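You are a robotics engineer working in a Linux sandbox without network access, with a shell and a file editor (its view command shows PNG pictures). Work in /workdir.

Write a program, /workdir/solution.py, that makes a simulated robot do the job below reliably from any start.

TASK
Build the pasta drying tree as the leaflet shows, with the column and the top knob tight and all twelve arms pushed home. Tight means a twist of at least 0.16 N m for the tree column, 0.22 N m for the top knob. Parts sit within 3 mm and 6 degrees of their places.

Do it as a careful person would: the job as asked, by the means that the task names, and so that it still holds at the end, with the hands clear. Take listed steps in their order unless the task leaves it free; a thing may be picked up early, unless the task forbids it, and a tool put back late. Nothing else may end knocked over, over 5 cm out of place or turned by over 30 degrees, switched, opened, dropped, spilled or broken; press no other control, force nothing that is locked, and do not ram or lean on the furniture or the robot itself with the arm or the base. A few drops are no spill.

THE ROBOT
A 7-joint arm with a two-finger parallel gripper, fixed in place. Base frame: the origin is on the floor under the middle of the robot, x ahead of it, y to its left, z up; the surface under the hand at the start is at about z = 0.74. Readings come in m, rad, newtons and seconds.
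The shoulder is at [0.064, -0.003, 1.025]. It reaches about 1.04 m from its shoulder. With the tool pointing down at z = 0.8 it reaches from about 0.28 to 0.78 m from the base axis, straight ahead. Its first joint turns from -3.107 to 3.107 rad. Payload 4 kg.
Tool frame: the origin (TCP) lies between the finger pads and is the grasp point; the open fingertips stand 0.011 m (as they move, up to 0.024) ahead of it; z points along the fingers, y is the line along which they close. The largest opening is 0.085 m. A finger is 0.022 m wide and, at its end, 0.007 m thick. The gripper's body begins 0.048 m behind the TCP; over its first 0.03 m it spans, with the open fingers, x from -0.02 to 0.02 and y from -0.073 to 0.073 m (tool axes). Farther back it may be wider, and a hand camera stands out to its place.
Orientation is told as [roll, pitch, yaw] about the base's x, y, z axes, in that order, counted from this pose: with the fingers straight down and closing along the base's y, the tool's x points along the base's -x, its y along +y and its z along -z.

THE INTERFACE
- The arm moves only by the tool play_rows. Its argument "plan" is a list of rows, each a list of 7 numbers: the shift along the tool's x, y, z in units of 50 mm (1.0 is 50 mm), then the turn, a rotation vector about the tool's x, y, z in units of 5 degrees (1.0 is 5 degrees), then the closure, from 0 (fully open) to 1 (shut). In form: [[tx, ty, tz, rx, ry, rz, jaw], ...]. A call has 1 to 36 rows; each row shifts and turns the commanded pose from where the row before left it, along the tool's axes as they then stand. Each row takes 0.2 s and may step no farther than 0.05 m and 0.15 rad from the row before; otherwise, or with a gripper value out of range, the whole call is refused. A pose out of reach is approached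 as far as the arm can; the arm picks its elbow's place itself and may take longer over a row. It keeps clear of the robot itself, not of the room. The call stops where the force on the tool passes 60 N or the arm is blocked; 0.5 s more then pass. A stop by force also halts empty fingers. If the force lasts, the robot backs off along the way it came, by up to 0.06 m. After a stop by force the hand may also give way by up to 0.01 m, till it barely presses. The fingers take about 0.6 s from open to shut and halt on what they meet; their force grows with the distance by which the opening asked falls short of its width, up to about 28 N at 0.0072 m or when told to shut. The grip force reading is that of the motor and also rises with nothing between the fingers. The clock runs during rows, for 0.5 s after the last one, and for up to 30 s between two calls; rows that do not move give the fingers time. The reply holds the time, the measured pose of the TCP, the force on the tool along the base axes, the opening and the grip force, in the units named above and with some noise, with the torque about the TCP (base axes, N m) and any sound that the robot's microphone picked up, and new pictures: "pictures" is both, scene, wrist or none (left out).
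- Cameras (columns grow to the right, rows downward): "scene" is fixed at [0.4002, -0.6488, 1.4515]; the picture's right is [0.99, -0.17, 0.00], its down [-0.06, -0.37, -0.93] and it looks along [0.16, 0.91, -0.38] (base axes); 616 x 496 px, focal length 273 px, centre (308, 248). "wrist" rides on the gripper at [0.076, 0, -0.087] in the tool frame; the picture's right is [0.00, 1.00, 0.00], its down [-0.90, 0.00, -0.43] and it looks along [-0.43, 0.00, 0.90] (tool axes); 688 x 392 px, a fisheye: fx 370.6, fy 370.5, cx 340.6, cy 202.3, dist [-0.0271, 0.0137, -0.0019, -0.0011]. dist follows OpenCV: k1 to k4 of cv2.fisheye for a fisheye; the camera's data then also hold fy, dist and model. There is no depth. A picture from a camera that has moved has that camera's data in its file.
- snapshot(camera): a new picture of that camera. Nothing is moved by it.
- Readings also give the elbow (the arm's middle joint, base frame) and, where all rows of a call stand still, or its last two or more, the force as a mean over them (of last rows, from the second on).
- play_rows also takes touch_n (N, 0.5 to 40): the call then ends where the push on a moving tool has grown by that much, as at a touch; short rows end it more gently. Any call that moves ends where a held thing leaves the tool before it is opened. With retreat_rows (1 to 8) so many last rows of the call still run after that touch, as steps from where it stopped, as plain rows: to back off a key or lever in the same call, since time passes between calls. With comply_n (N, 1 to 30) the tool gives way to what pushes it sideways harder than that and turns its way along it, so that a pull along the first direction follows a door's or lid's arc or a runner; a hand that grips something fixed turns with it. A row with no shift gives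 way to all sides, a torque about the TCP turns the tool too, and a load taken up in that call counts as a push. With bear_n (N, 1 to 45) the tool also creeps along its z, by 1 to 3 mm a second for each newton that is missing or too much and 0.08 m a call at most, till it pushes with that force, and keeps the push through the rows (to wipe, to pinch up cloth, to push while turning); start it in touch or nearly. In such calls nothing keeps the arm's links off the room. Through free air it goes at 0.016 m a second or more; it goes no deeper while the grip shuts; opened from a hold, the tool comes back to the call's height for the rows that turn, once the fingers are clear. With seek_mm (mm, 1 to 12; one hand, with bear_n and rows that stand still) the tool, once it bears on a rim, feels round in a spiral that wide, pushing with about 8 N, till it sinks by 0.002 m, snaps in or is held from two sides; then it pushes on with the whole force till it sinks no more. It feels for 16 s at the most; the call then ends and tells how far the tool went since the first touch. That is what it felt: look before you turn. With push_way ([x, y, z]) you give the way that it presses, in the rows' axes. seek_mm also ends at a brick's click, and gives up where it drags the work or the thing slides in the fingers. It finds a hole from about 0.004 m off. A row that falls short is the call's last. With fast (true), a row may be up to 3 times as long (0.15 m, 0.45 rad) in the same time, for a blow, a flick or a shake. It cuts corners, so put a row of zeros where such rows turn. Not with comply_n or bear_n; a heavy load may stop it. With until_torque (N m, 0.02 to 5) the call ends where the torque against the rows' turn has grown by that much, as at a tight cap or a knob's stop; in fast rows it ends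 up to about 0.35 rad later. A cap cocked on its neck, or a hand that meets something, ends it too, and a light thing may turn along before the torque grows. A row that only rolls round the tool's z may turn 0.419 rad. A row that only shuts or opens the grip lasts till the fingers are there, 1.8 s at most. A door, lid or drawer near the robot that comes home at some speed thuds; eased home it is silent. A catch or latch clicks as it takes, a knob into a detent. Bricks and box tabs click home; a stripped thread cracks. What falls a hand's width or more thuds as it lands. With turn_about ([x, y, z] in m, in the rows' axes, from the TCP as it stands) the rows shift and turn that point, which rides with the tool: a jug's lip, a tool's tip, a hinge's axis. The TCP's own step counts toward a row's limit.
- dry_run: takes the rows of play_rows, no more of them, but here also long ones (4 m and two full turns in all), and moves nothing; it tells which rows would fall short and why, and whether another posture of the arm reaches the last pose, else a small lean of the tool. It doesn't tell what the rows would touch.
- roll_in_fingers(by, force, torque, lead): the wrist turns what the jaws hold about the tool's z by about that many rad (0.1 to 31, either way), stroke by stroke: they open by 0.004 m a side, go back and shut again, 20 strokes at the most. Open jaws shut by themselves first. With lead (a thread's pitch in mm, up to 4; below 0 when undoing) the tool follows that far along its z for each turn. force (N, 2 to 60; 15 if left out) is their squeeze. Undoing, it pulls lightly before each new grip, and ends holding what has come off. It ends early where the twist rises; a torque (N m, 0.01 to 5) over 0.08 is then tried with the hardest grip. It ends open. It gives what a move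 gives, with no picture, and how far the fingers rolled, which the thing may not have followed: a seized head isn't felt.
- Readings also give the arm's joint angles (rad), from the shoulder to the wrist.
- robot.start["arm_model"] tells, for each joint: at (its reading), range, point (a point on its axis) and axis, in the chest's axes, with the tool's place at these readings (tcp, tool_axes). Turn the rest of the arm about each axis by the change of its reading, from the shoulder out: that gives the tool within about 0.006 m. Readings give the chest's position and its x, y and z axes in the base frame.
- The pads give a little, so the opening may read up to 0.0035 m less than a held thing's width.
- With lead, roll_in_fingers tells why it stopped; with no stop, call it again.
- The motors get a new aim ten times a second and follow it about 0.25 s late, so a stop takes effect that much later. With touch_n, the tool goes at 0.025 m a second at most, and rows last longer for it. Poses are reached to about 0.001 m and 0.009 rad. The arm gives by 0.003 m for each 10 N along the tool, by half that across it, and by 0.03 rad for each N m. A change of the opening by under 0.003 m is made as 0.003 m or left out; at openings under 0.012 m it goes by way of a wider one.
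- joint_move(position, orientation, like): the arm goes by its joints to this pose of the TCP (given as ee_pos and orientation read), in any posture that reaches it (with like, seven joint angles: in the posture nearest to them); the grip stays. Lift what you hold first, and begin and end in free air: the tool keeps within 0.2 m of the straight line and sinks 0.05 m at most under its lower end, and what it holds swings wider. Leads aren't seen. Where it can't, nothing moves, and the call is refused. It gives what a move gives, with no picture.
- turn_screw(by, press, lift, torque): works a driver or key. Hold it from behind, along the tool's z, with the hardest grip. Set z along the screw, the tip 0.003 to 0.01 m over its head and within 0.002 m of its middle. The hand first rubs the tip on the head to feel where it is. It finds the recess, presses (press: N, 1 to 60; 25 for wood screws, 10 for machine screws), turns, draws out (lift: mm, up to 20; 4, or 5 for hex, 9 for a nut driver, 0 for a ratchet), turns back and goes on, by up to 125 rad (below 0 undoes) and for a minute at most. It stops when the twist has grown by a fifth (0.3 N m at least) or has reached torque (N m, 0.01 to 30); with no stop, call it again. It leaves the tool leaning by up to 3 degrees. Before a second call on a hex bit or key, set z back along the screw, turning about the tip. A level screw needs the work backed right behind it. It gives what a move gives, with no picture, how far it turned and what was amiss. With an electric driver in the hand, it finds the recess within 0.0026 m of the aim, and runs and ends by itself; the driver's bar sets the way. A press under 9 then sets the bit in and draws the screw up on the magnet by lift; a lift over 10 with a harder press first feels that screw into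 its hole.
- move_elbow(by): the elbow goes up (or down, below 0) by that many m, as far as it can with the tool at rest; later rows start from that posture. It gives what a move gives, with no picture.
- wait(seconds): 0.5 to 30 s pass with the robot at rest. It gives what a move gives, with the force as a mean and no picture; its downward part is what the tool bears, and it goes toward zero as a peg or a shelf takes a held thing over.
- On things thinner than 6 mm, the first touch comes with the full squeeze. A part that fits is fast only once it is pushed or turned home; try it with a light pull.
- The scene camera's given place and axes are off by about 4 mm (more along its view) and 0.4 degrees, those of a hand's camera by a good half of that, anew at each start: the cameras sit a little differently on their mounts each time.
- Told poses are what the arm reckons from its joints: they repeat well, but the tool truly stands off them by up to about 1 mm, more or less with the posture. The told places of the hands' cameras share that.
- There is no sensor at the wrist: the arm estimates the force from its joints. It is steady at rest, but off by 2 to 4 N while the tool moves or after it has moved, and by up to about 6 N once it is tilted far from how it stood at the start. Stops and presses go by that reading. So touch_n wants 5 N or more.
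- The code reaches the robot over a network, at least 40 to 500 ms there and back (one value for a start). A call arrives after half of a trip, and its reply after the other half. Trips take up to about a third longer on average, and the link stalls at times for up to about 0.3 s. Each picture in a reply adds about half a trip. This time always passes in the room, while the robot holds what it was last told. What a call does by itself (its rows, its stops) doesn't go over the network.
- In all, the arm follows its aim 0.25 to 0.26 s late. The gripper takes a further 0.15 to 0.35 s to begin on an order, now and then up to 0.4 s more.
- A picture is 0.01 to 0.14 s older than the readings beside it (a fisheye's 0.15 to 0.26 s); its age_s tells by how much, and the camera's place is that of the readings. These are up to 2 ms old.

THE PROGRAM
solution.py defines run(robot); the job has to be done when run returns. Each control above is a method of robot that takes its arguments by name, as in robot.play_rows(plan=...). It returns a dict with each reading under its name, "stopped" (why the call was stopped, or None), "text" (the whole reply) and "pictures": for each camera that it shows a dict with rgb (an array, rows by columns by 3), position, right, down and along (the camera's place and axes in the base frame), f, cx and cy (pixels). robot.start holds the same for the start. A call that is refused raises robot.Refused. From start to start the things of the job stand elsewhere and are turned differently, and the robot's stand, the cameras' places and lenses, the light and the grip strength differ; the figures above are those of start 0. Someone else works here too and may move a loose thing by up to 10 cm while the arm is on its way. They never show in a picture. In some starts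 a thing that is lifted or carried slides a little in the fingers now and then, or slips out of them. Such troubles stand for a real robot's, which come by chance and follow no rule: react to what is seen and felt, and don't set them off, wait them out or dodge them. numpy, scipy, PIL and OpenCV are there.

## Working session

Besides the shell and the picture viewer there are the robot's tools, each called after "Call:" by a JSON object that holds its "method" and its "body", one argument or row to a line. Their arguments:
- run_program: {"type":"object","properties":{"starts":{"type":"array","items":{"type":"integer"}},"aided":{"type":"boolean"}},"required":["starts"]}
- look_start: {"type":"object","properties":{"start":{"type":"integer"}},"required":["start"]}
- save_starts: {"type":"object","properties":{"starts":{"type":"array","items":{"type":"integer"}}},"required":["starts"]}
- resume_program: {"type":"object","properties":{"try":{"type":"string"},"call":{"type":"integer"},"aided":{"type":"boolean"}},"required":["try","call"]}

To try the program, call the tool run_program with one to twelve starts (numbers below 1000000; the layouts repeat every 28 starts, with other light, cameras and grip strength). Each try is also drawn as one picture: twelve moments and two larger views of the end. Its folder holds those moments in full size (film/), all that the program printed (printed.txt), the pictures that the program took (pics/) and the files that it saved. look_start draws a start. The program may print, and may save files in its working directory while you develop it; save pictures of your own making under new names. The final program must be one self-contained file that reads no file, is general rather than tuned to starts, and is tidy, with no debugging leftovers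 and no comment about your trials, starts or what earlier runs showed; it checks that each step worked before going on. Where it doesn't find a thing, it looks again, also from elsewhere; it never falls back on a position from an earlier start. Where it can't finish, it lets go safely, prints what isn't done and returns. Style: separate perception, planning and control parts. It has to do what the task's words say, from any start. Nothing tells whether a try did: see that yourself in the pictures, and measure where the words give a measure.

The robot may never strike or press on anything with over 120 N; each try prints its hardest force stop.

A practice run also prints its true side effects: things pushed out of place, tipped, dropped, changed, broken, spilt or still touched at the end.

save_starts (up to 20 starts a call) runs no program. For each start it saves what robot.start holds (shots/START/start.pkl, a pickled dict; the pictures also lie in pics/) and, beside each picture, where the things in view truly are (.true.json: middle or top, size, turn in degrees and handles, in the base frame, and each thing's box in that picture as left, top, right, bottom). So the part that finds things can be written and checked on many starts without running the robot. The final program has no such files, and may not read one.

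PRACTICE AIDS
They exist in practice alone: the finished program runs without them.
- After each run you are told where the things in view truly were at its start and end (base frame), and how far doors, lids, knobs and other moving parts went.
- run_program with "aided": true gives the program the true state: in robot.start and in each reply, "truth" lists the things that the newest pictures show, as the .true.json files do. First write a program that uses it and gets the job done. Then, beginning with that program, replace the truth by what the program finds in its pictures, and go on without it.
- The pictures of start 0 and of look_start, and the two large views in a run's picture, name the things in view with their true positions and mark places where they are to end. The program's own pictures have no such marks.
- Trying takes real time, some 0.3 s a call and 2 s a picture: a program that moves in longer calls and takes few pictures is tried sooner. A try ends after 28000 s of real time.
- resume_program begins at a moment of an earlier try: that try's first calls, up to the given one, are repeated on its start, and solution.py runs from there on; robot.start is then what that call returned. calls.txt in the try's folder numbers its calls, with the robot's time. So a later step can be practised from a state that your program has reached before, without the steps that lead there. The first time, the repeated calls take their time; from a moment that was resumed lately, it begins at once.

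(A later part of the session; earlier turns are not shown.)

```bash
cd /workdir && cat src/60*.py src/70*.py
```

```text
# ======================================================================================
# Control: rows for the arm and the fingers
# ======================================================================================

class Arm:
    """Turns poses and paths into rows, and keeps the latest readings and what is in the hand."""

    SHIFT_UNIT, TURN_UNIT, MAX_ROWS = 0.05, np.radians(5), 36

    def __init__(self, robot):
        self.robot = robot
        self.kin = Kinematics(robot.start)
        self.closure, self.held = 0.0, None
        self.read(robot.start)
        self.aim = self.pose

    def read(self, reply):
        self.reply = reply
        self.pose = Pose(np.array(reply["ee_pos"]),
                         Rotation.from_euler("xyz", reply["orientation"]).as_matrix() @ TOOL_DOWN)
        self.opening = reply["width"]
        self.force = np.array(reply.get("mean force", reply["force"]))

    def call(self, control, **arguments):
        try:
            self.read(getattr(self.robot, control)(**arguments))
        except self.robot.Refused as refusal:
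            raise Trouble(f"the robot refused {control}: {refusal}") from refusal
        return self.reply["stopped"]

    def posture(self):
        """The elbow-up posture for the present pose, on the winding that the wrist really has."""
        q = self.kin.inverse(self.pose)
        roll = self.reply["joint angles"][6]
        q[5] = roll + wrap(q[5] - roll)
        return q

    def load(self):
        return self.held.part(self.pose)

    def spheres(self, opening=None):
        """Spheres round the hand, opened to this width if that is wider, and round what it holds."""
        hand = hand_spheres(max(self.opening, opening or 0.0))
        return np.vstack([hand, self.held.spheres()]) if self.held else hand

    def grips(self, kind):
        """Whether the fingers are as far apart as a part of this kind is wide."""
        return abs(self.opening - kind.grip_width + 0.001) < 0.004

    def play(self, poses, **options):
        """Steps the commanded pose through the poses; returns why it stopped early, or None."""
        poses = self.line(self.aim, poses[0], 0.049, 0.148) + poses[1:]
        for first in range(0, len(poses), self.MAX_ROWS):
            aims = [self.aim, *poses[first:first + self.MAX_ROWS]]
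            rows = [np.r_[one.local(other.p) / self.SHIFT_UNIT, turn_vector(one.R.T @ other.R) / self.TURN_UNIT,
                          self.closure].tolist() for one, other in itertools.pairwise(aims)]
            stop = self.call("play_rows", plan=rows, **options)
            shift, turn = aims[-1].gap(self.pose)
            stop = stop or (FELL_SHORT if shift > 0.015 or turn > 0.05 else None)
            self.aim = self.pose if stop else aims[-1]
            if self.held and (self.opening < 0.004 or "left the tool" in (stop or "")):
                kind, self.held = self.held.kind, None
                raise Lost(f"the {kind.name} has left the fingers")
            if stop:
                return stop
        return None

    def line(self, start, goal, step=0.04, turn=0.13):
        """Poses along the straight line, at most one step apart."""
        shift, angle = start.gap(goal)
        count = int(max(1, np.ceil(shift / step), np.ceil(angle / turn)))
        return [start.towards(goal, (i + 1) / count) for i in range(count)]

    def push(self, goal, step=0.003, **options):
        """Goes straight towards a goal at which something may be in the way."""
        return self.play(self.line(self.aim, goal, step) + [goal], **options)

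    def move(self, goal, step=0.02):
        """Goes straight to a goal through free air."""
        if stop := self.play(self.line(self.aim, goal, step) + [goal]):
            raise Trouble(f"a straight move was stopped: {stop}")
        self.settle()

    def settle(self):
        """In free air, takes the measured pose as a hint of where the commanded one really is."""
        self.aim = self.aim.towards(self.pose, 0.6)

    def travel(self, goal, obstacles, opening=None):
        """Goes to the goal round the obstacles; empty fingers take on the opening on the way."""
        q_goal = self.kin.inverse(goal)
        if self.kin.margin(q_goal) < -0.06:
            raise NoWay("a pose is out of reach")
        spheres = self.spheres(None if self.held else opening)
        for _ in range(3):
            self.keep_elbow_up()
            legs = RoadMap(self.kin, self.posture(), q_goal, spheres, obstacles).legs()
            if legs is None:
                raise NoWay("there is no clear path to a pose")
            if opening is not None and not self.held:
                self.closure = self.closure_for(opening)
            stop = self.follow(self.paced(legs, goal), obstacles)
            if stop not in (None, FELL_SHORT):
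                raise Trouble(f"the arm was stopped on its way: {stop}")
            if self.pose.gap(goal)[0] < 0.008 and stop is None:
                return
        raise NoWay("the arm fell short of a pose")

    def follow(self, poses, obstacles):
        """Plays a path; where the arm's links pass near something, in short stretches with the elbow kept up."""
        postures = self.kin.inverse(stack(poses))
        tight = self.kin.link_clearance(postures, obstacles).min() < 0.045
        for stretch in np.array_split(np.arange(len(poses)), -(-len(poses) // 7) if tight else 1):
            if stop := self.play([poses[i] for i in stretch]):
                return stop
            self.settle()
            self.keep_elbow_up(self.kin.ELBOW_PLAY if tight else 0.08)
        return None

    def paced(self, legs, goal):
        """Row poses along dense legs, with a rest at each corner."""
        poses = []
        for leg in legs:
            shifts = np.linalg.norm(np.diff(leg.p, axis=0), axis=1) / 0.04
            turns = np.linalg.norm(turn_vector(leg.R[1:] @ np.swapaxes(leg.R[:-1], 1, 2)), axis=1) / 0.13
            effort = np.r_[0, np.cumsum(np.maximum(shifts, turns))]
            for mark in np.linspace(0, effort[-1], int(np.ceil(effort[-1])) + 1)[1:]:
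                index = np.interp(mark, effort, np.arange(len(effort)))
                low = min(int(index), len(effort) - 2)
                pose = leg[low].towards(leg[low + 1], index - low)
                poses += self.line(poses[-1] if poses else self.aim, pose, 0.049, 0.148)
            poses += poses[-1:]
        return poses[:-1] + self.line(poses[-1] if poses else self.aim, goal) + [goal]

    def keep_elbow_up(self, slack=0.08):
        """Paths are planned for the elbow at its highest, but it drifts aside as the arm moves."""
        if np.linalg.norm(self.kin.forward(self.posture())[0] - self.reply["elbow"]) > slack:
            self.call("move_elbow", by=0.3)
            self.settle()

    @staticmethod
    def closure_for(opening):
        return float(np.clip(1 - opening / MAX_OPENING, 0, 1))

    def grip(self, opening):
        self.closure = self.closure_for(opening)
        self.play([self.aim])

    def roll(self, angle, pitch):
        """Rolls what is between the fingers clockwise down a thread; returns how far, and whether it stopped."""
        stop = self.call("roll_in_fingers", by=angle, force=20, torque=0.1, lead=1000 * pitch)
        self.aim, self.closure = self.pose, self.closure_for(self.opening)
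        return self.reply["fingers rolled"], bool(stop)

    def picture(self):
        """A picture of the hand camera, taken once the arm is at rest."""
        self.play([self.aim], pictures="wrist")
        return self.reply["pictures"]["wrist"]


# ======================================================================================
# Control: looking
# ======================================================================================

class Eyes:
    """Takes the hand camera to where it is needed and keeps the scene up to date."""

    SWEEP_STEP, LEFTMOST, SWEEP_HEIGHT, SAFE_HEIGHT = np.radians(17), np.radians(125), 1.175, 1.04
    SWEEPS = ((0.52, 0.0, 0.0), (0.44, 0.5, 0.35), (0.56, 0.25, -0.3), (0.38, 0.75, 0.0))
    HOLE_CONTRAST, TREE_MOVED, TREE_TURNED = 0.17, 0.0025, np.radians(3)

    def __init__(self, arm, scene, planner):
        self.arm, self.kin, self.scene, self.planner = arm, arm.kin, scene, planner
        self.camera, self.latest = HandCamera(), None
        self.first_bearing, self.bearings, self.sweeps = self.kin.bearing_of(arm.pose.p), [], 0

    def look(self):
        """A view from where the hand is, without what the held part hides."""
        picture = self.arm.picture()
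        if self.camera.table_tint is None:
            self.camera.learn_tint([picture])
        self.latest = View(self.camera, picture, self.arm.opening)
        return self.latest.without([self.arm.load()] if self.arm.held else [])

    def look_from(self, poses, costs, opening=None):
        """A view from the best of the poses that can be reached."""
        spheres = self.arm.spheres(None if self.arm.held else opening)
        poses = self.planner.best_viewpoints(stack(poses), np.array(costs), spheres, self.arm.posture())
        for pose in poses[:2] + poses[3:40:8]:
            with contextlib.suppress(NoWay):
                self.arm.travel(pose, self.scene.obstacles(), opening)
                return self.look()
        raise NoWay("there is no room to look from")

    def look_at(self, point, side, slant, distance, spread=np.pi, aims=((0.35, 0.0),)):
        """A view of the point, as nearly as there is room from this side, at this slant and from so far."""
        options = list(itertools.product(
            np.arange(-spread, spread + 0.01, np.pi / 12), (0, -0.15, 0.15, -0.35), (0, 0.04, 0.09, 0.16), aims))
        poses = [aimed_at(point, side + a, slant + b, distance + c, *aim) for a, b, c, aim in options]
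        return self.look_from(poses, [abs(a) + 1.5 * abs(b) + 5 * c for a, b, c, _ in options])

    def look_down_on(self, point, turn, distance):
        """A view from straight above, with the camera on this side as seen from the robot."""
        options = list(itertools.product(np.radians(np.arange(-150, 151, 15)), (0.3, 0.15, 0.45), (0, 0.05, 0.12, 0.2)))
        poses = [aimed_at(point, self.kin.bearing_of(point) + a, 0.0, distance + c, b) for a, b, c in options]
        return self.look_from(poses, [abs(a - turn) + abs(b - 0.3) + 8 * c for a, b, c in options], MAX_OPENING)

    def look_across(self, part):
        """Two views of a part on the table, one from either side of it."""
        across = bearing(part.pose.axis) + np.pi / 2
        self.arm.grip(MAX_OPENING / 2)
        return [self.look_at(part.middle, across + turn, 0.4, 0.22, aims=((0.3, 0.0), (0.3, 0.4), (0.3, -0.4)))
                for turn in (0, np.pi)]

    # ---- the table

    def station(self, at, distance, twist, height):
        return holding(CAMERA_PLACE, at_height(self.kin.shoulder + distance * heading(at), height),
                       tool_axes(at - np.pi / 2 + twist))

    def first_sweep(self):
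        """Views along an arc over the table: to the left, then to the right, as far as the table goes."""
        arm, views, self.bearings = self.arm, [], []
        arm.move(Pose(at_height(arm.pose.p, max(arm.pose.p[2], self.SAFE_HEIGHT + 0.06)), arm.pose.R))
        distance, _, twist = self.SWEEPS[0]
        for steps, ahead in ((range(8), (0.45, 2.0)), (range(-1, -8, -1), (-1.0, 0.08))):
            for at in np.minimum(self.first_bearing + self.SWEEP_STEP * np.array(steps), self.LEFTMOST):
                try:
                    arm.travel(self.station(at, distance, twist, self.SWEEP_HEIGHT), [Wall(self.SAFE_HEIGHT * UP, UP)])
                except NoWay:
                    break
                views.append(self.look())
                self.bearings.append(at)
                seen = wrap(self.kin.bearing_of(table_points(views[-1:], self.kin.shoulder)) - at)
                if np.sum((seen > ahead[0]) & (seen < ahead[1])) < 200 or at == self.LEFTMOST:
                    break
        if not views:
            raise Trouble("there is no way to look over the table")
        self.camera.learn_tint([view.picture for view in views])
        return [View(self.camera, view.picture, MAX_OPENING) for view in views]

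    def sweep(self):
        """Views along the arc again, each time from somewhere else."""
        self.sweeps += 1
        distance, phase, twist = self.SWEEPS[self.sweeps % len(self.SWEEPS)]
        height = max([self.SWEEP_HEIGHT] + [part.reversed().p[2] + 0.14 for part in self.scene.mounted])
        bearings, views = np.minimum(np.sort(self.bearings) + (phase - 0.5) * self.SWEEP_STEP, self.LEFTMOST), []
        options = list(itertools.product((0, 0.06), (0, 0.05)))
        for at in bearings[::1 if self.kin.bearing_of(self.arm.pose.p) < bearings.mean() else -1]:
            with contextlib.suppress(NoWay):
                poses = [self.station(at, distance - less, twist, height + rise) for less, rise in options]
                views.append(self.look_from(poses, [8 * (less + rise) for less, rise in options], MAX_OPENING))
        if not views:
            raise Trouble("there is no way to look over the table")
        return views

    def survey(self):
        """Finds the table and all that is on it, and the camera's mounting error."""
        scene, views = self.scene, self.first_sweep()
        scene.table = find_table(views, scene.shoulder)
        scene.leaflet = find_leaflet(views, scene.table)
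        scene.racks = find_racks([view.without(scene.screens()) for view in views], scene.table)
        finder = Finder(views, scene)
        bases = finder.standing(BASE)
        if not (bases and finder.standing(COLUMN)):
            views += self.sweep()
        self.calibrate(bases[:1] + finder.standing(HUB)[:3], views)
        self.take_stock(views)
        views += [self.look_down_on(scene.base.middle, turn, distance)
                  for turn, distance in ((-2.2, 0.33), (-1.6, 0.22), (0.0, 0.22), (1.6, 0.22), (2.2, 0.33))]
        self.calibrate([scene.base] + scene.of_kind(HUB) + scene.of_kind(SPACER), views)
        self.take_stock(views)

    def calibrate(self, parts, views):
        fit = OutlineFit(parts, [sliding(0.01)] * len(parts), views, calibrate=True)
        fit.run(0.012)
        fit.run(0.004)

    def take_stock(self, views):
        """Finds the racks, the base, the tree on it and the parts that are still loose."""
        scene = self.scene
        scene.racks = find_racks([view.without(scene.screens()) for view in views], scene.table) or scene.racks
        bases = Finder(views, replace(scene, mounted=[])).standing(BASE, 0.35 if scene.mounted else 0.6)
        if not scene.mounted:
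            if not bases:
                raise Lost("the base was not found")
            scene.base = bases[0]
        else:
            if bases and level_distance(bases[0].middle, scene.base.middle) > 0.004:
                scene.move_tree(bases[0].middle - scene.base.middle)
            self.check_tree()
            if not all(arm.support for arm in scene.built(ARM)):
                self.inspect_arms()
        scene.loose = []
        for kind, count in KIT.items():
            if left := count - len(scene.built(kind)) - bool(self.arm.held and self.arm.held.kind is kind):
                scene.loose += sorted(Finder(views, scene).all_of(kind, left), key=scene.trust, reverse=True)[:left]
        trace("stock", ' '.join(f"{part.kind.name[0]}{part.support:.2f}" + ('' if part.plumb or part.kind is ARM else f'{part.middle.round(3)}{part.pose.axis.round(2)}') for part in scene.loose))

    # ---- single parts

    def refit(self, part, views):
        """A better estimate of a loose part, which takes its place in the scene."""
        views = [view.without([thing for thing in self.scene.mounted if thing.middle[2] > part.middle[2]])
                 for view in views]
        if part.plumb:
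            shift = sighted(part, views, 0.5)
            better = None if shift is None else replace(part, pose=part.pose.shifted(shift))
        else:
            better = seen_lying(part, views)
        if better is None or better.support < 0.4 or part.kind is ARM and self.scene.is_rail(better):
            self.scene.misses.append(part.middle)
            raise Lost(f"the {part.kind.name} is no longer where it was seen")
        trace("refit", part.kind.name, better.support, (better.middle - part.middle) * 1e3, better.middle)
        self.scene.loose[self.scene.loose.index(part)] = better
        return better

    def hole_turn(self, hub, views):
        """The turn that brings the hub's x onto one of its holes, or None if they are not seen."""
        turn, contrast = hole_yaw(hub, views)
        trace("   yaw", np.degrees(turn), contrast, np.degrees(bearing(hub.pose.R[:, 0]) + turn) % 90)
        return turn if contrast > self.HOLE_CONTRAST else None

    def check_held(self):
        """Takes the pose of the part in the hand from the latest view; an arm has to sit about as it was taken."""
        arm, expected = self.arm, self.arm.load()
        sitting = expected.kind is ARM and sitting_in_hand(expected, arm.pose, self.latest, self.scene.woodwork())
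        found = sitting or seen_in_hand(expected, arm.pose, self.latest)
        trace("held", found.kind.name, support(expected, [self.latest]), found.support, "foot",
              expected.pose.local(found.pose.p) @ expected.pose.R.T @ arm.pose.R * 1e3, "tip",
              np.degrees(turn_vector(found.pose.R @ expected.pose.R.T) @ arm.pose.R[:, 1]), arm.opening * 1e3)
        if sitting or found.support > 0.33:
            arm.held = Held(found.kind, found.pose.inverse() @ arm.pose)
        if not arm.grips(found.kind) or found.kind is ARM and not sitting:
            raise BadGrip(f"the {found.kind.name} has shifted in the fingers")

    # ---- the tree

    def past_arms(self, view):
        """The view without the arms that may hide a part of the trunk."""
        towards = unit(at_height(view.pose.p - self.scene.base.pose.p, 0))
        return view.without([arm for arm in self.scene.built(ARM) if arm.pose.axis @ towards > -0.35])

    def track(self, part, view):
        """Shifts the tree to where the view shows this part of it; returns how far, infinite if it is not seen."""
        shift = sighted(part, [self.past_arms(view)], 0.45, 0.7)
        if shift is None:
            return np.inf
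        self.scene.move_tree(shift)
        return np.linalg.norm(shift)

    def trunk(self):
        """What is known to stand on the axis of the tree, as one part."""
        parts = [part for part in self.scene.built(COLUMN, HUB, SPACER) if part.support]
        return stacked(parts) if parts else self.scene.base

    def check_tree(self):
        """Looks from two sides for where the tree stands, for its last part and for the holes of its hubs.

        Returns whether the holes of all hubs were seen.
        """
        scene, hubs, last = self.scene, self.scene.built(HUB), self.scene.built(COLUMN, HUB, SPACER, KNOB)[-1]
        point = scene.on_axis(min(last.pose.p[2], stack_height(1)) + 0.014 + 0.04 * (last.kind is COLUMN))
        views = [self.look_at(point, bearing(self.arm.pose.world(CAMERA_PLACE) - point), 1.0, 0.21)]
        views.append(self.look_at(point, bearing(views[0].pose.p - point) - np.copysign(1.3, self.arm.posture()[5]),
                                  1.0, 0.21))
        views = [self.past_arms(view) for view in views]
        shift = sighted(self.trunk(), views, 0.5)
        if shift is None:
            raise Lost("the tree is no longer where it was seen")
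        scene.move_tree(shift)
        trace("tree", shift * 1e3, scene.base.pose.p)
        if not last.support:
            last.support = float(sighted(last, views, 0.33) is not None)
            scene.mounted = [part for part in scene.mounted if part is not last or last.support]
        turns = {hub: turn for hub in scene.built(HUB) if (turn := self.hole_turn(hub, views)) is not None}
        self.turn_hubs(turns)
        return len(turns) == len(hubs)

    def turn_hubs(self, turns):
        """Takes over measured turns of hubs; hubs that the knob locks can only turn with the whole tree."""
        common = np.median(list(turns.values())) if turns and self.scene.built(KNOB) else 0.0
        common *= abs(common) > self.TREE_TURNED
        self.scene.move_tree(turn=common)
        for hub, turn in turns.items():
            hub.pose = hub.pose @ spin(turn - common)

    def confirm(self, part):
        """Checks that a part that was put on the axis of the tree is there."""
        if not part.support:
            view = self.look()
            part.support = float(sighted(part, [view], 0.4) is not None)
            if not part.support or self.track(self.trunk(), view) > self.TREE_MOVED:
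                self.check_tree()
        if not part.support:
            raise Lost(f"the {part.kind.name} is not on the tree")

    def sight_post(self, post):
        """Looks past the held part at the base or the rod below; returns whether the hand had to go elsewhere."""
        view = self.look()
        self.check_held()
        moved = self.track(post, view.without(self.scene.built(HUB, SPACER)))
        if post.kind is BASE and moved == np.inf:
            raise Lost("the base is no longer where it was seen")
        if post.kind is BASE or moved <= self.TREE_MOVED:
            return False
        self.check_tree()
        return True

    def measure_hole(self, hub, way):
        """Looks past the held arm at the hole that faces this way; returns its pose as it is seen."""
        aims = list(itertools.product((0.55, 0.35), (-0.3, 0.3)))
        self.look_at(hub.middle + HUB.radius * way, bearing(way), 0.92, 0.22, np.pi / 4, aims)
        self.check_held()
        view = self.past_arms(self.latest.without([self.arm.load()]))
        if self.track(self.trunk(), view) > self.TREE_MOVED:
            self.check_tree()
        offset = hole_offset(hub, max(hole_poses(hub.pose), key=lambda hole: hole.axis @ way).axis, view)
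        if offset is None:
            self.check_tree()
        turn, rise = offset or (0.0, 0.0)
        self.turn_hubs({hub: turn})
        return max(self.scene.free_holes(hub), key=lambda hole: hole.axis @ way).shifted(rise * UP)

    def hanging_in(self, hole, views):
        """The arm that the views show in this hole, or None."""
        core = self.scene.built(HUB, SPACER, KNOB)
        arm = seen_in_hole(hole, [view.without(core) for view in views])
        trace("   hanging", arm.support, self.scene.protrusion(arm) * 1e3, np.degrees(np.arcsin(-arm.pose.axis[2])),
              np.degrees(wrap(bearing(arm.pose.axis) - bearing(hole.axis))))
        return arm if arm.support > 0.3 else None

    def inspect_arms(self):
        """Looks down on all four sides of the tree and takes the arms as they are seen in their holes."""
        scene, hubs = self.scene, self.scene.built(HUB)
        views = [self.look_down_on(hole.advanced(0.11).p, wrap(self.arm.posture()[5]), 0.27)
                 for hole in hole_poses(hubs[1].pose)]
        shift = sighted(self.trunk(), [self.past_arms(view.without(scene.built(KNOB))) for view in views], 0.4)
        if shift is not None:
            scene.move_tree(shift)
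        arms = [self.hanging_in(hole, views) for hub in hubs for hole in hole_poses(hub.pose)]
        scene.mounted = scene.built(COLUMN, HUB, SPACER, KNOB) + [arm for arm in arms if arm]
```

```bash
cd /workdir && cat src/80*.py
```

```text
# ======================================================================================
# Control: handling the parts
# ======================================================================================

class Hands:
    """Picks parts up, fits them and lets them go."""

    def __init__(self, arm, eyes):
        self.arm, self.eyes, self.scene, self.planner = arm, eyes, eyes.scene, eyes.planner

    def go(self, pose, opening=None):
        self.arm.travel(pose, self.scene.obstacles(), opening)

    # ---- taking and leaving

    def fetch(self, kind, targets):
        """Sees to it that a part of this kind is held with a grasp that suits one of the targets."""
        arm, planner = self.arm, self.planner
        if arm.held and arm.held.kind is kind and planner.placings(arm.held, targets, arm.posture()):
            return
        if arm.held:
            self.put_aside()
        placing = planner.placing_table(kind, targets)
        if placing.max() <= 0:
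            raise NoWay(f"the place of the {kind.name} cannot be reached")
        for _ in range(4):
            if self.pick_up(kind, placing):
                return
            if self.pick_up(kind, planner.placing_table(kind, planner.free_places(kind, arm.pose.p)[::4])):
                self.put_aside()
            elif parts := self.scene.of_kind(kind):
                self.shove(max(parts, key=self.scene.trust))
            else:
                break
        raise Lost(f"no {kind.name} is seen where it can be picked up")

    def pick_up(self, kind, placing):
        """Picks up a part with a grasp that suits placing; returns whether there was room to take one."""
        arm, planner = self.arm, self.planner
        for _ in range(4):
            if not (pick := planner.next_pick(kind, placing, arm.posture())):
                break
            trace("pick", kind.name, pick.score, "lean", np.arccos(-pick.grasp.axis[2]), pick.grasp.p * 1e3)
            views = self.examine(pick)
            part = self.eyes.refit(pick.part, views)
            if pick := planner.best_pick(part, placing, arm.posture()):
                trace("   anew", pick.score, pick.opening * 1e3, "lean", np.arccos(-pick.grasp.axis[2]), pick.grasp.p * 1e3)
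                if kind is HUB:
                    pick = pick.spun(self.eyes.hole_turn(Part(HUB, pick.frame), views) or 0.0)
                self.lift(pick)
                return True
        return False

    def examine(self, pick):
        """Close views of the part to be picked; the last one is from the start of the pick."""
        kind, views = pick.part.kind, []
        start = pick.tool.advanced(-self.planner.BACK_OFF)
        if not pick.part.plumb:
            options = list(itertools.product((-0.09, 0.09, -0.06, 0.06, 0.0), (0.02, 0.07, 0.14)))
            poses = [start.shifted(aside * start.R[:, 1] + rise * UP) for aside, rise in options]
            costs = [3 * rise - 6 * abs(aside) for aside, rise in options]
            views.append(self.eyes.look_from(poses, costs, pick.opening))
        elif kind is HUB and unit(start.world(CAMERA_PLACE) - pick.part.middle)[2] > 0.75:
            views.append(self.eyes.look_at(pick.part.middle, bearing(start.R[:, 0]), 0.9, 0.18))
        self.go(start, pick.opening)
        return views + [self.eyes.look()]

    def lift(self, pick):
        part, start = pick.part, pick.tool.advanced(-self.planner.BACK_OFF)
        if np.any(np.array([*self.arm.pose.gap(start), abs(self.arm.opening - pick.opening)]) > (0.02, 0.12, 0.005)):
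            self.go(start, pick.opening)
        try:
            self.take_hold(part.kind, pick.frame, pick.grasp)
        except Lost:
            self.scene.misses.append(part.middle)
            raise
        self.scene.loose.remove(part)
        self.arm.move(self.arm.aim.shifted(self.planner.LIFT * UP), step=0.012)

    def shove(self, part):
        """Pushes a part that cannot be picked up towards where it can, and looks where it has gone."""
        arm, eyes = self.arm, self.eyes
        part = eyes.refit(part, eyes.look_across(part))
        push, (above, start, touch, end) = ShovePlanner(self.planner, part).plan()
        trace("shove", part.middle * 1e3, start.p * 1e3, push.length * push.way * 1e3, start.R.T.ravel())
        arm.grip(0)
        self.go(above)
        for pose in (start, touch, end):
            if arm.push(pose, step=0.004, touch_n=7):
                break
        trace("shoved", (arm.pose.p - end.p) * 1e3, arm.force)
        arm.move(arm.pose.shifted(-0.004 * push.way))
        arm.move(arm.aim.shifted(above.p - start.p))
        eyes.take_stock(eyes.look_across(push.outcome(part)) + eyes.sweep())

    def approach(self, pose):
        """Brings the open fingers round a part, the last stretch ready to stop at a touch."""
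        self.arm.move(pose.advanced(-0.03))
        if self.arm.push(pose, step=0.005, touch_n=9) and self.arm.pose.gap(pose)[0] > 0.003:
            self.arm.move(pose.advanced(-0.05))
            raise Lost("the fingers met something on their way to a part")

    def close_on(self, kind):
        self.arm.grip(0)
        if not self.arm.grips(kind):
            width = self.arm.opening
            self.let_go(kind)
            raise Lost(f"the fingers closed to {1000 * width:.0f} mm and not on the {kind.name}")

    def take_hold(self, kind, frame, hold):
        """Grasps a part with this pose, so that it can be carried."""
        self.approach(frame @ hold)
        self.close_on(kind)
        error = (frame @ hold).inverse() @ self.arm.pose
        self.arm.held = Held(kind, hold @ Pose(error.p * (1, 0, 1), about(1, turn_vector(error.R)[1])))

    def let_go(self, kind):
        """Opens the fingers and draws them back."""
        self.arm.held = None
        self.arm.grip(open_width(kind))
        self.arm.move(self.arm.aim.advanced(-self.planner.RETREAT), step=0.012)

    def bring(self, targets):
        """Carries the held part to the way in of one of the targets; returns the part's pose at that target."""
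        held = self.arm.held
        for target, frame in self.planner.placings(held, targets, self.arm.posture())[:6]:
            with contextlib.suppress(NoWay):
                self.go((frame @ held.grasp).shifted(target.way_out))
                return frame
        raise BadGrip(f"the {held.kind.name} cannot be brought to its place as it is held")

    def put_aside(self):
        """Sets the held part down on a free spot of the table; on its side if it cannot be stood up as it is held."""
        arm, held = self.arm, self.arm.held
        try:
            frame = self.bring(self.planner.free_places(held.kind, arm.pose.p))
        except BadGrip:
            frame = self.bring(self.planner.free_places(held.kind, arm.pose.p, on_side=True))
        arm.move((frame @ held.grasp).shifted(0.03 * UP), step=0.012)
        arm.push((frame @ held.grasp).shifted(-(SET_DOWN_GAP + 0.003) * UP), step=0.004, touch_n=6)
        arm.push(arm.pose.shifted(0.002 * UP))
        self.scene.loose.append(Part(held.kind, frame.shifted(-SET_DOWN_GAP * UP), 1.0))
        self.let_go(held.kind)

    # ---- the parts on the axis of the tree

    def foot_height(self):
        return self.arm.load().pose.p[2]

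    def hover(self, target, post):
        """Brings the held part over the post, which has to be seen there; returns the part's pose at the target."""
        def centred(pose):
            return Pose(self.scene.on_axis(pose.p[2]), pose.R)

        frame = self.bring([target])
        if self.eyes.sight_post(post):
            frame = self.bring([replace(target, pose=centred(target.pose))])
        return centred(frame)

    def find_post(self, frame, top, depth):
        """Lowers the held part until the post with this top is in its bore; returns its tool pose at the frame."""
        arm = self.arm
        across = unit(at_height(arm.pose.R[:, 1], 0))
        for offset in search_offsets(0.0018 * np.cross(UP, across), 0.0018 * across, 25):
            seated = (frame @ arm.held.grasp).shifted(offset)
            above = seated.shifted((top + 0.005 - frame.p[2]) * UP)
            arm.move(above)
            arm.push(above.shifted(-(0.005 + depth) * UP), step=0.003, touch_n=6)
            trace("peck", offset * 1e3, (self.foot_height() - top) * 1e3, arm.force)
            if self.foot_height() < top - min(0.009, (top - frame.p[2]) / 2):
                return seated
            arm.move(above)
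        arm.move(above.shifted(0.02 * UP))
        raise Lost(f"the {arm.held.kind.name} does not go on its post")

    def lower(self, seated, rest):
        """Lowers the held part along its post until something bears it at about this height."""
        for _ in range(3):
            self.arm.push(seated.shifted(-0.007 * UP), step=0.005, touch_n=8)
            if self.foot_height() < rest + 0.006:
                break

    def mount(self, kind, post, rest, yaw=0.0):
        """Fetches a part and leaves it on the post, with its foot at the height rest."""
        arm, top = self.arm, post.pose.p[2] + post.kind.length
        target = Target(upright(self.scene.on_axis(rest), yaw), (top + 0.025 - rest) * UP, kind is HUB)
        self.fetch(kind, [target])
        frame = target.pose
        try:
            frame = self.hover(target, post)
            seated = self.find_post(frame, top, min(0.015, top - rest + 0.0065))
            if top - rest > FREE_DROP + 0.001:
                self.lower(seated, rest)
            trace("rest", (self.foot_height() - rest) * 1e3, arm.force)
            if self.foot_height() < rest - 0.0045:
                arm.move(arm.pose.shifted((top + 0.025 - self.foot_height()) * UP))
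                raise Lost(f"there is nothing under the {kind.name}")
            arm.push(arm.pose.shifted(0.0012 * UP))
        except Lost:
            if arm.held or level_distance(arm.pose.p, frame.p) > 0.05:
                raise
        self.scene.mounted.append(Part(kind, frame))
        self.let_go(kind)

    def reach_round(self, part, holds, turn):
        """Brings the open fingers round a mounted part for turning it; earlier holds are preferred."""
        frame, hold = self.planner.mounted_grip(
            part, stack(holds), 0.1 * np.arange(len(holds)), self.arm.posture(), turn)
        self.go((frame @ hold).advanced(-self.planner.RETREAT), max(open_width(part.kind), 0.04))
        self.approach(frame @ hold)
        return frame, hold

    def turn_hub(self, hub, turn):
        """Turns a hub that sits on the rod."""
        holds = [grasp(HUB, lean, -0.005, level, high)
                 for lean, level in ((1.4, 0.013), (1.2, 0.01), (1.0, 0.007), (0.8, 0.004)) for high in (False, True)]
        frame, hold = self.reach_round(hub, holds, turn)
        self.close_on(HUB)
        self.arm.play([frame @ spin(angle) @ hold for angle in np.linspace(0, turn, int(abs(turn) / 0.06) + 2)[1:]])
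        hub.pose = hub.pose @ spin(turn)
        self.let_go(HUB)

    def spin_down(self, part, hold, kind, most):
        """Rolls a part down its thread by something of this kind at its top, until the twist rises or by most."""
        self.reach_round(part, [hold], -1.5)
        rolled, stopped = 0.0, False
        while rolled < most - 2 and not stopped:
            self.arm.keep_elbow_up(0.05)
            angle, stopped = self.arm.roll(min(most - rolled, 12.0), THREAD_PITCH)
            trace("rolled", angle, stopped, self.arm.pose.p)
            rolled += max(angle, 1.0)
        self.let_go(kind)

    def tighten(self, part, holds, torque, stroke):
        """Turns a part slowly, grip after grip; returns whether twice in a row a short turn met the torque."""
        arm, firm = self.arm, 0
        frame, hold = self.reach_round(part, holds, -stroke)
        for count in itertools.count():
            self.close_on(part.kind)
            stop = arm.play([frame @ spin(-angle) @ hold for angle in np.arange(0.04, stroke, 0.04)], until_torque=torque)
            turned = -turn_vector(arm.pose.R @ (frame @ hold).R.T)[2]
            trace("tighten", turned, stop, arm.reply["ft_torque"], arm.force)
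            met = bool(stop) and stop != FELL_SHORT
            firm = firm + 1 if met and turned < 0.35 else 0
            if firm == 2 or count >= (9 if met else 3):
                self.let_go(part.kind)
                return firm == 2
            arm.grip(open_width(part.kind))
            arm.play([frame @ spin(-angle) @ hold for angle in np.linspace(turned, 0, int(abs(turned) / 0.1) + 2)[1:]])

    # ---- the arms

    def plug_in(self, hub):
        """Fetches an arm and pushes it home in a free hole of the hub."""
        arm, scene = self.arm, self.scene
        targets = [hole_target(hole) for hole in scene.free_holes(hub)]
        self.fetch(ARM, targets)
        self.eyes.look()
        self.eyes.check_held()
        options = self.planner.placings(arm.held, targets, arm.posture())
        if not options:
            raise BadGrip("the arm cannot be brought to a hole as it is held")
        hole = self.eyes.measure_hole(hub, options[0][0].pose.axis)
        frame = self.bring([hole_target(hole)])
        with contextlib.suppress(Lost):
            if not Insertion(arm, frame).from_outside():
                raise Trouble("the arm does not go into its hole")
        self.release_in(hole)

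    def release_in(self, hole):
        """Lets an arm go in a hole and looks whether it is home; if in doubt, also from above."""
        scene = self.scene
        scene.mounted.append(hanging(hole))
        self.let_go(ARM)
        seen = self.eyes.hanging_in(hole, [self.eyes.look()])
        if seen and seen.support > 0.45 and scene.protrusion(seen) < 2 * PROTRUSION:
            scene.mounted[-1] = seen
        else:
            self.eyes.inspect_arms()
            if not any(part.distance(hole.advanced(0.04).p) < 0.004 for part in scene.built(ARM)):
                raise Lost("the arm is not in its hole")

    def push_home(self, part):
        """Takes hold of an arm that stands out of its hole and pushes it to the bottom."""
        holes = [hole for hub in self.scene.built(HUB) for hole in hole_poses(hub.pose)]
        hole = min(holes, key=lambda hole: part.distance(hole.advanced(0.03).p))
        part.support = 0.0
        frame, hold = self.planner.mounted_grip(part, *grasp_choices(ARM), self.arm.posture())
        self.go((frame @ hold).advanced(-self.planner.RETREAT), open_width(ARM))
        self.take_hold(ARM, frame, hold)
        out = max(self.scene.protrusion(part), 0.0)
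        self.scene.mounted.remove(part)
        with contextlib.suppress(Lost):
            Insertion(self.arm, frame.advanced(-out)).from_inside()
        self.release_in(hole)


class Insertion:
    """Pushes the held arm into a hole by feel; frame is its pose at the bottom. Depths count from there outwards.

    Resistance is the force reading plus a share for how far the tool lags behind its aim, which is less noisy.
    """

    OUTSIDE, ENTERED, NEARLY, PRESSED, FORCED = 0.025, 0.014, 0.0025, -0.0025, -0.0065
    STIFFNESS, TOUCH, BOTTOM = 1500.0, 3.9, 4.8

    def __init__(self, arm, frame):
        self.arm, self.way, self.home = arm, frame.axis, frame @ arm.held.grasp
        self.tare()

    def tare(self):
        self.free_force, self.free_lag = self.arm.force, self.arm.pose.p - self.arm.aim.p

    @property
    def depth(self):
        return (self.arm.pose.p - self.free_lag - self.home.p) @ self.way

    def press(self, depth, step=0.002):
        """Aims the tip at this depth; returns the resistance."""
        self.arm.push(self.home.shifted(depth * self.way), step)
        force = self.arm.force - self.free_force
        trace("   press", depth * 1e3, "at", self.depth * 1e3, "F",
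              np.array([force @ self.way, force @ np.cross(UP, self.way), force[2]]))
        return force @ self.way + self.STIFFNESS * (self.depth - depth)

    def give_way(self):
        """Follows the sideways force, which would wedge the arm in the hole."""
        force = self.arm.force - self.free_force
        aside = force - (force @ self.way) * self.way
        self.home = self.home.shifted(0.0004 * max(np.linalg.norm(aside) - 1.5, 0) * unit(aside))

    def ease_off(self):
        """Takes the push off: a tree that is let go while it is tipped flings the arm out."""
        for _ in range(5):
            if self.press(self.depth - 0.0005) < self.TOUCH:
                break

    def from_outside(self):
        """Feels for the hole and pushes on to its bottom; returns whether it got there, else it draws out."""
        first = self.home
        for offset in search_offsets(0.0018 * UP, 0.0018 * np.cross(UP, self.way), 13):
            self.home = first.shifted(offset)
            self.press(self.OUTSIDE, 0.006)
            self.tare()
            trace("probe", offset * 1e3)
            if self.press(self.ENTERED) < self.TOUCH and self.from_inside():
                return True
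            self.press(self.OUTSIDE, 0.005)
        self.press(0.035, 0.006)
        return False

    def from_inside(self):
        """Pushes on until something resists; returns whether that was at the depth of the bottom."""
        for depth in np.arange(self.NEARLY, max(self.depth - 0.002, 2 * self.NEARLY), 0.006)[::-1]:
            self.give_way()
            if (nearly := self.press(depth, 0.004)) > self.TOUCH:
                self.ease_off()
                return False
        self.give_way()
        felt = any(self.press(depth) - nearly > self.BOTTOM for depth in (self.PRESSED, self.FORCED))
        self.ease_off()
        return felt
```

```bash
cd /workdir && cat src/90*.py; cat exp/trace.py; cat tmp/t_c1.py
```

```text
# ======================================================================================
# The job
# ======================================================================================

class Job:
    """The steps of the leaflet. Each can be begun again after trouble."""

    LEVELS = ("bottom", "middle", "top")
    ATTEMPTS, YAW_TOLERANCE, TORQUE_MARGIN = 7, np.radians(3), 1.35

    def __init__(self, robot):
        self.arm = Arm(robot)
        self.scene = Scene(self.arm.kin.shoulder)
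        self.planner = GraspPlanner(self.arm.kin, self.scene)
        self.eyes = Eyes(self.arm, self.scene, self.planner)
        self.hands = Hands(self.arm, self.eyes)
        self.left = list(self.steps())

    def steps(self):
        yield "looking over the table", self.eyes.survey
        yield "setting the column on its stud", self.set_column
        yield "screwing the column tight", self.screw_column
        for level, name in enumerate(self.LEVELS):
            yield f"fitting the {name} hub", functools.partial(self.fit_hub, level)
            yield f"fitting the {name} spacer", functools.partial(self.fit_spacer, level)
        yield "staggering the hubs", self.stagger_hubs
        yield "setting the knob on the rod", self.set_knob
        yield "screwing the knob tight", self.screw_knob
        yield "making room at the arms", self.free_arms
        for (level, name), count in itertools.product(enumerate(self.LEVELS), range(1, 5)):
            yield f"fitting arm {count} of the {name} hub", functools.partial(self.fit_arms, level, count)
        yield "checking that all arms are home", self.check_arms

    def work(self):
        """Does the steps in their order, up to one that keeps failing."""
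        while self.left and self.persist(*self.left[0]):
            del self.left[0]

    def persist(self, name, step):
        trace("STEP", name)
        trouble = None
        for attempt in range(self.ATTEMPTS):
            try:
                if trouble and self.scene.base:
                    self.recover(trouble, thorough=attempt > 1 and attempt % 2 == 0)
                step()
                return True
            except Trouble as error:
                trouble = error
                print(f"Trouble while {name}: {trouble}.")
                trace("TROUBLE", trouble)
        return False

    def recover(self, trouble, thorough):
        """Looks over the table again if something is not in its place, and gives up a bad grip."""
        if thorough or isinstance(trouble, Lost):
            self.eyes.take_stock(self.eyes.sweep())
        if self.arm.held and (thorough or isinstance(trouble, BadGrip)):
            self.hands.put_aside()

    def stand_clear(self):
        """Puts down what is still held and takes the hand up and away from the tree."""
        arm = self.arm
        with contextlib.suppress(Trouble):
            if arm.held:
                self.hands.put_aside()
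        with contextlib.suppress(Trouble):
            if self.scene.base and arm.pose.p[2] < stack_height(3) + 0.07:
                self.eyes.look_down_on(self.scene.on_axis(stack_height(3)), wrap(arm.posture()[5]), 0.25)

    def rod(self):
        return Part(ROD, upright(self.scene.on_axis(stack_height(0))))

    def set_column(self):
        if not self.scene.built(COLUMN):
            self.hands.mount(COLUMN, self.scene.base, TABLE_Z + BASE.length - FREE_DROP)
        self.eyes.confirm(self.scene.built(COLUMN)[0])

    def screw_column(self):
        holds = [grasp(COLUMN, lean, -0.009, 0.07) for lean in (0.85, 0.7, 1.1)]
        self.screw_tight(self.scene.built(COLUMN)[0], TABLE_Z + BASE_HEIGHT, COLUMN_TORQUE + 0.06,
                         grasp(ROD, 0.0, 0.0, COLUMN.length - 0.035), ROD, holds, 0.9)

    def screw_tight(self, part, seat, torque, top_hold, top, holds, stroke):
        """Spins a part down by its top, which is of the kind top, and tightens it with one of the holds."""
        for _ in range(4):
            turns_left = (part.pose.p[2] - seat) / THREAD_PITCH
            self.hands.spin_down(part, top_hold, top, 2 * np.pi * turns_left + 8)
            part.pose = upright(self.scene.on_axis(seat))
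            if self.hands.tighten(part, holds, self.TORQUE_MARGIN * torque, stroke):
                self.eyes.check_tree()
                return
        raise Trouble(f"the {part.kind.name} does not get tight")

    def fit_hub(self, level):
        hubs = self.scene.built(HUB)
        if len(hubs) == level:
            yaw = bearing(hubs[-1].pose.R[:, 0]) + HUB_STAGGER if hubs else self.planner.first_hub_yaw()
            self.hands.mount(HUB, self.rod(), stack_height(level), yaw)
        hub = self.scene.built(HUB)[level]
        self.eyes.confirm(hub)
        if (turn := self.eyes.hole_turn(hub, [self.eyes.latest])) is not None:
            self.eyes.turn_hubs({hub: turn})

    def fit_spacer(self, level):
        if len(self.scene.built(SPACER)) == level:
            self.hands.mount(SPACER, self.rod(), stack_height(level) + HUB.length)
        self.eyes.confirm(self.scene.built(SPACER)[level])

    def stagger_hubs(self):
        """Turns the upper hubs until each stands 30 degrees on from the one below."""
        hubs = self.scene.built(HUB)
        for _ in range(6):
            if not self.eyes.check_tree():
                raise Trouble("the holes of a hub are not seen")
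            yaws = np.array([bearing(hub.pose.R[:, 0]) for hub in hubs])
            errors = wrap(yaws - yaws[0] - HUB_STAGGER * np.arange(3), np.pi / 2)
            if np.ptp(errors) < self.YAW_TOLERANCE:
                return
            wrong = 1 if abs(errors[1]) > self.YAW_TOLERANCE / 2 else 2
            self.hands.turn_hub(hubs[wrong], -errors[wrong])
        raise Trouble("the hubs do not stay staggered")

    def set_knob(self):
        if not self.scene.built(KNOB):
            self.hands.mount(KNOB, self.rod(), stack_height(0) + ROD.length - FREE_DROP)
        self.eyes.confirm(self.scene.built(KNOB)[0])

    def screw_knob(self):
        hold = grasp(KNOB, 0.0, 0.0, KNOB_CENTRE - 0.012)
        self.screw_tight(self.scene.built(KNOB)[0], stack_height(3), KNOB_TORQUE, hold, KNOB, [hold], 1.4)

    def free_arms(self):
        """Pushes out the arms that lie cornered, while the tree is still slim; what fails is left for later."""
        for _ in range(3):
            cornered = [arm for arm in self.scene.of_kind(ARM) if self.planner.cornered(arm)]
            if not cornered:
                break
            try:
                self.hands.shove(max(cornered, key=self.scene.trust))
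            except Trouble as trouble:
                print(f"Trouble while making room at an arm: {trouble}.")
                trace("TROUBLE", trouble)
                self.eyes.take_stock(self.eyes.sweep())

    def fit_arms(self, level, count):
        hub = self.scene.built(HUB)[level]
        while len(self.scene.arms_of(hub)) < count:
            self.hands.plug_in(hub)
            for _ in range(2):
                if standing_out := self.scene.standing_out(2 * PROTRUSION):
                    self.hands.push_home(standing_out[0])

    def check_arms(self):
        """Looks at all arms; fits those that are missing and pushes home those that stand out."""
        for _ in range(KIT[ARM]):
            self.eyes.inspect_arms()
            if standing_out := self.scene.standing_out(PROTRUSION):
                self.hands.push_home(standing_out[0])
            elif len(self.scene.built(ARM)) == KIT[ARM]:
                return
            for level in range(3):
                self.fit_arms(level, 4)
        raise Trouble("not all arms stay home")


def run(robot):
    job = Job(robot)
    try:
        job.work()
    finally:
        job.stand_clear()
        print("Not done: " + "; ".join(name for name, _ in job.left) + "." if job.left else "The tree is built.")


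import os, pickle, io, sys, time as _time
np.set_printoptions(precision=4, suppress=True, linewidth=250)
_S = dict(robot=None, calls=0, time=0, truth=None, job=None, cpu=0.0, last=None)
class _P(pickle.Pickler):
    def persistent_id(s, o):
        if isinstance(o, type) and globals().get(o.__name__) is o and o.__module__ == Pose.__module__: return ('c', o.__name__)
        if isinstance(o, Kind) and globals().get(o.name.upper()) is o: return ('c', o.name.upper())
def _state():
    j = _S['job']
    if j is None: return None
    b = io.BytesIO(); e = j.eyes
    _P(b).dump(dict(scene=e.scene, camera=e.camera, kin=e.kin, bearings=e.bearings, held=e.arm.held, aim=e.arm.aim, closure=e.arm.closure, left=len(j.left), sweeps=e.sweeps))
    return b.getvalue()
def trace(*a):
    def f(v):
        if isinstance(v, (float, np.floating)): return f"{v:.2f}"
        if isinstance(v, np.ndarray): return str(np.round(v, 4 if np.abs(v).max() < 1.3 and a[0] in ('refit', 'tree', 'rolled') else 1))
        return str(v)[:600]
    with open('trace.txt', 'a') as o: o.write(f"[{_S['calls']} {_S['time']:.0f}s c{_S['cpu']:.0f}] " + ' '.join(map(f, a)) + '\n')
    if a[0] in ('STEP', 'TROUBLE'):
        with open('states.pkl', 'ab') as o: pickle.dump((_S['calls'], str(a[1]), _state()), o)
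class _Spy:
    def __init__(s, r): s.r = r; s.start = r.start; s.Refused = r.Refused
    def __getattr__(s, n):
        def call(**k):
            before = _state() if k.get('pictures') else None
            if _S['last'] is not None: _S['cpu'] += _time.process_time() - _S['last']
            r = getattr(s.r, n)(**k); _S['calls'] += 1; _S['time'] = r['time']
            if r.get('truth'): _S.setdefault('recent', []).append(r['truth'])
            odd = [l.split(';')[0] for l in r['text'].split('\n') if l.split(':')[0] not in ('time','ee_pos','orientation','force','ft_torque','width','grip_force','joint angles','elbow','chest position','chest axes','truth','mean force','joints allow a turn about the tool\'s z of') and not l.startswith('picture') and l.strip() and not (n == 'roll_in_fingers' and l.split(':')[0] in ('fingers rolled', 'strokes')) and not (n == 'move_elbow' and l.startswith('out of reach')) and 'torque grew' not in l and 'changed by as much' not in l]
            if odd: trace('   !', n, ' | '.join(odd))
            with open('calls.pkl', 'ab') as o:
                pickle.dump(dict(n=n, i=_S['calls'], k={a: b for a, b in k.items() if a != 'plan'}, rows=len(k.get('plan', ())), r={a: b for a, b in r.items() if a != 'pictures'}, state=before, pic={a: b for a, b in r['pictures']['wrist'].items() if a != 'rgb'} if r.get('pictures') else None), o)
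            _S['last'] = _time.process_time()
            return r
        return call
_init = Job.__init__
def _new(self, robot):
    st = None
    if '_RESUME' in globals():
        import base64, zlib
        class _U(pickle.Unpickler):
            def persistent_load(s, pid): return globals()[pid[1]]
        st = _U(io.BytesIO(zlib.decompress(base64.b64decode(_RESUME)))).load()
        Kinematics.__init__ = lambda k, start: k.__dict__.update(st['kin'].__dict__)
    _init(self, robot); _S['job'] = self
    if st:
        self.scene.__dict__.update(st['scene'].__dict__)
        self.eyes.camera, self.eyes.bearings, self.eyes.sweeps = st['camera'], st['bearings'], st['sweeps']
        self.arm.held, self.arm.aim, self.arm.closure = st['held'], st['aim'], st['closure']
        self.left = self.left[-st['left']:][:_STEPS]; _S['calls'] = _CALL
Job.__init__ = _new
_run = run
def run(robot):
    _run(_Spy(robot))
from rundbg import *
r=Run('051_start17')
print(r.pics[:70])
ims=[]
for i in (41,197,235):
    st=r.state(i); v=r.view(i); tool=r.pose(i); exp=st['held'].part(tool)
    f=seen_in_hand(exp,tool,v)
    print(i,'exp foot',exp.pose.p,exp.pose.axis,'found',f.pose.p,f.pose.axis,f.support, 'open',r.calls[i]['r']['width'])
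    c=canvas(v); draw(c,v,exp,edges=False); draw(c,v,f); ims.append(c)
cv2.imwrite("o.png",np.vstack(ims[:2]))
for i in range(36,50):
    c=r.calls[i]; print(i,c['n'],c['k'],c['rows'],c['r']['ee_pos'],c['r']['width'],c['r']['force'],c['r']['stopped'])
```

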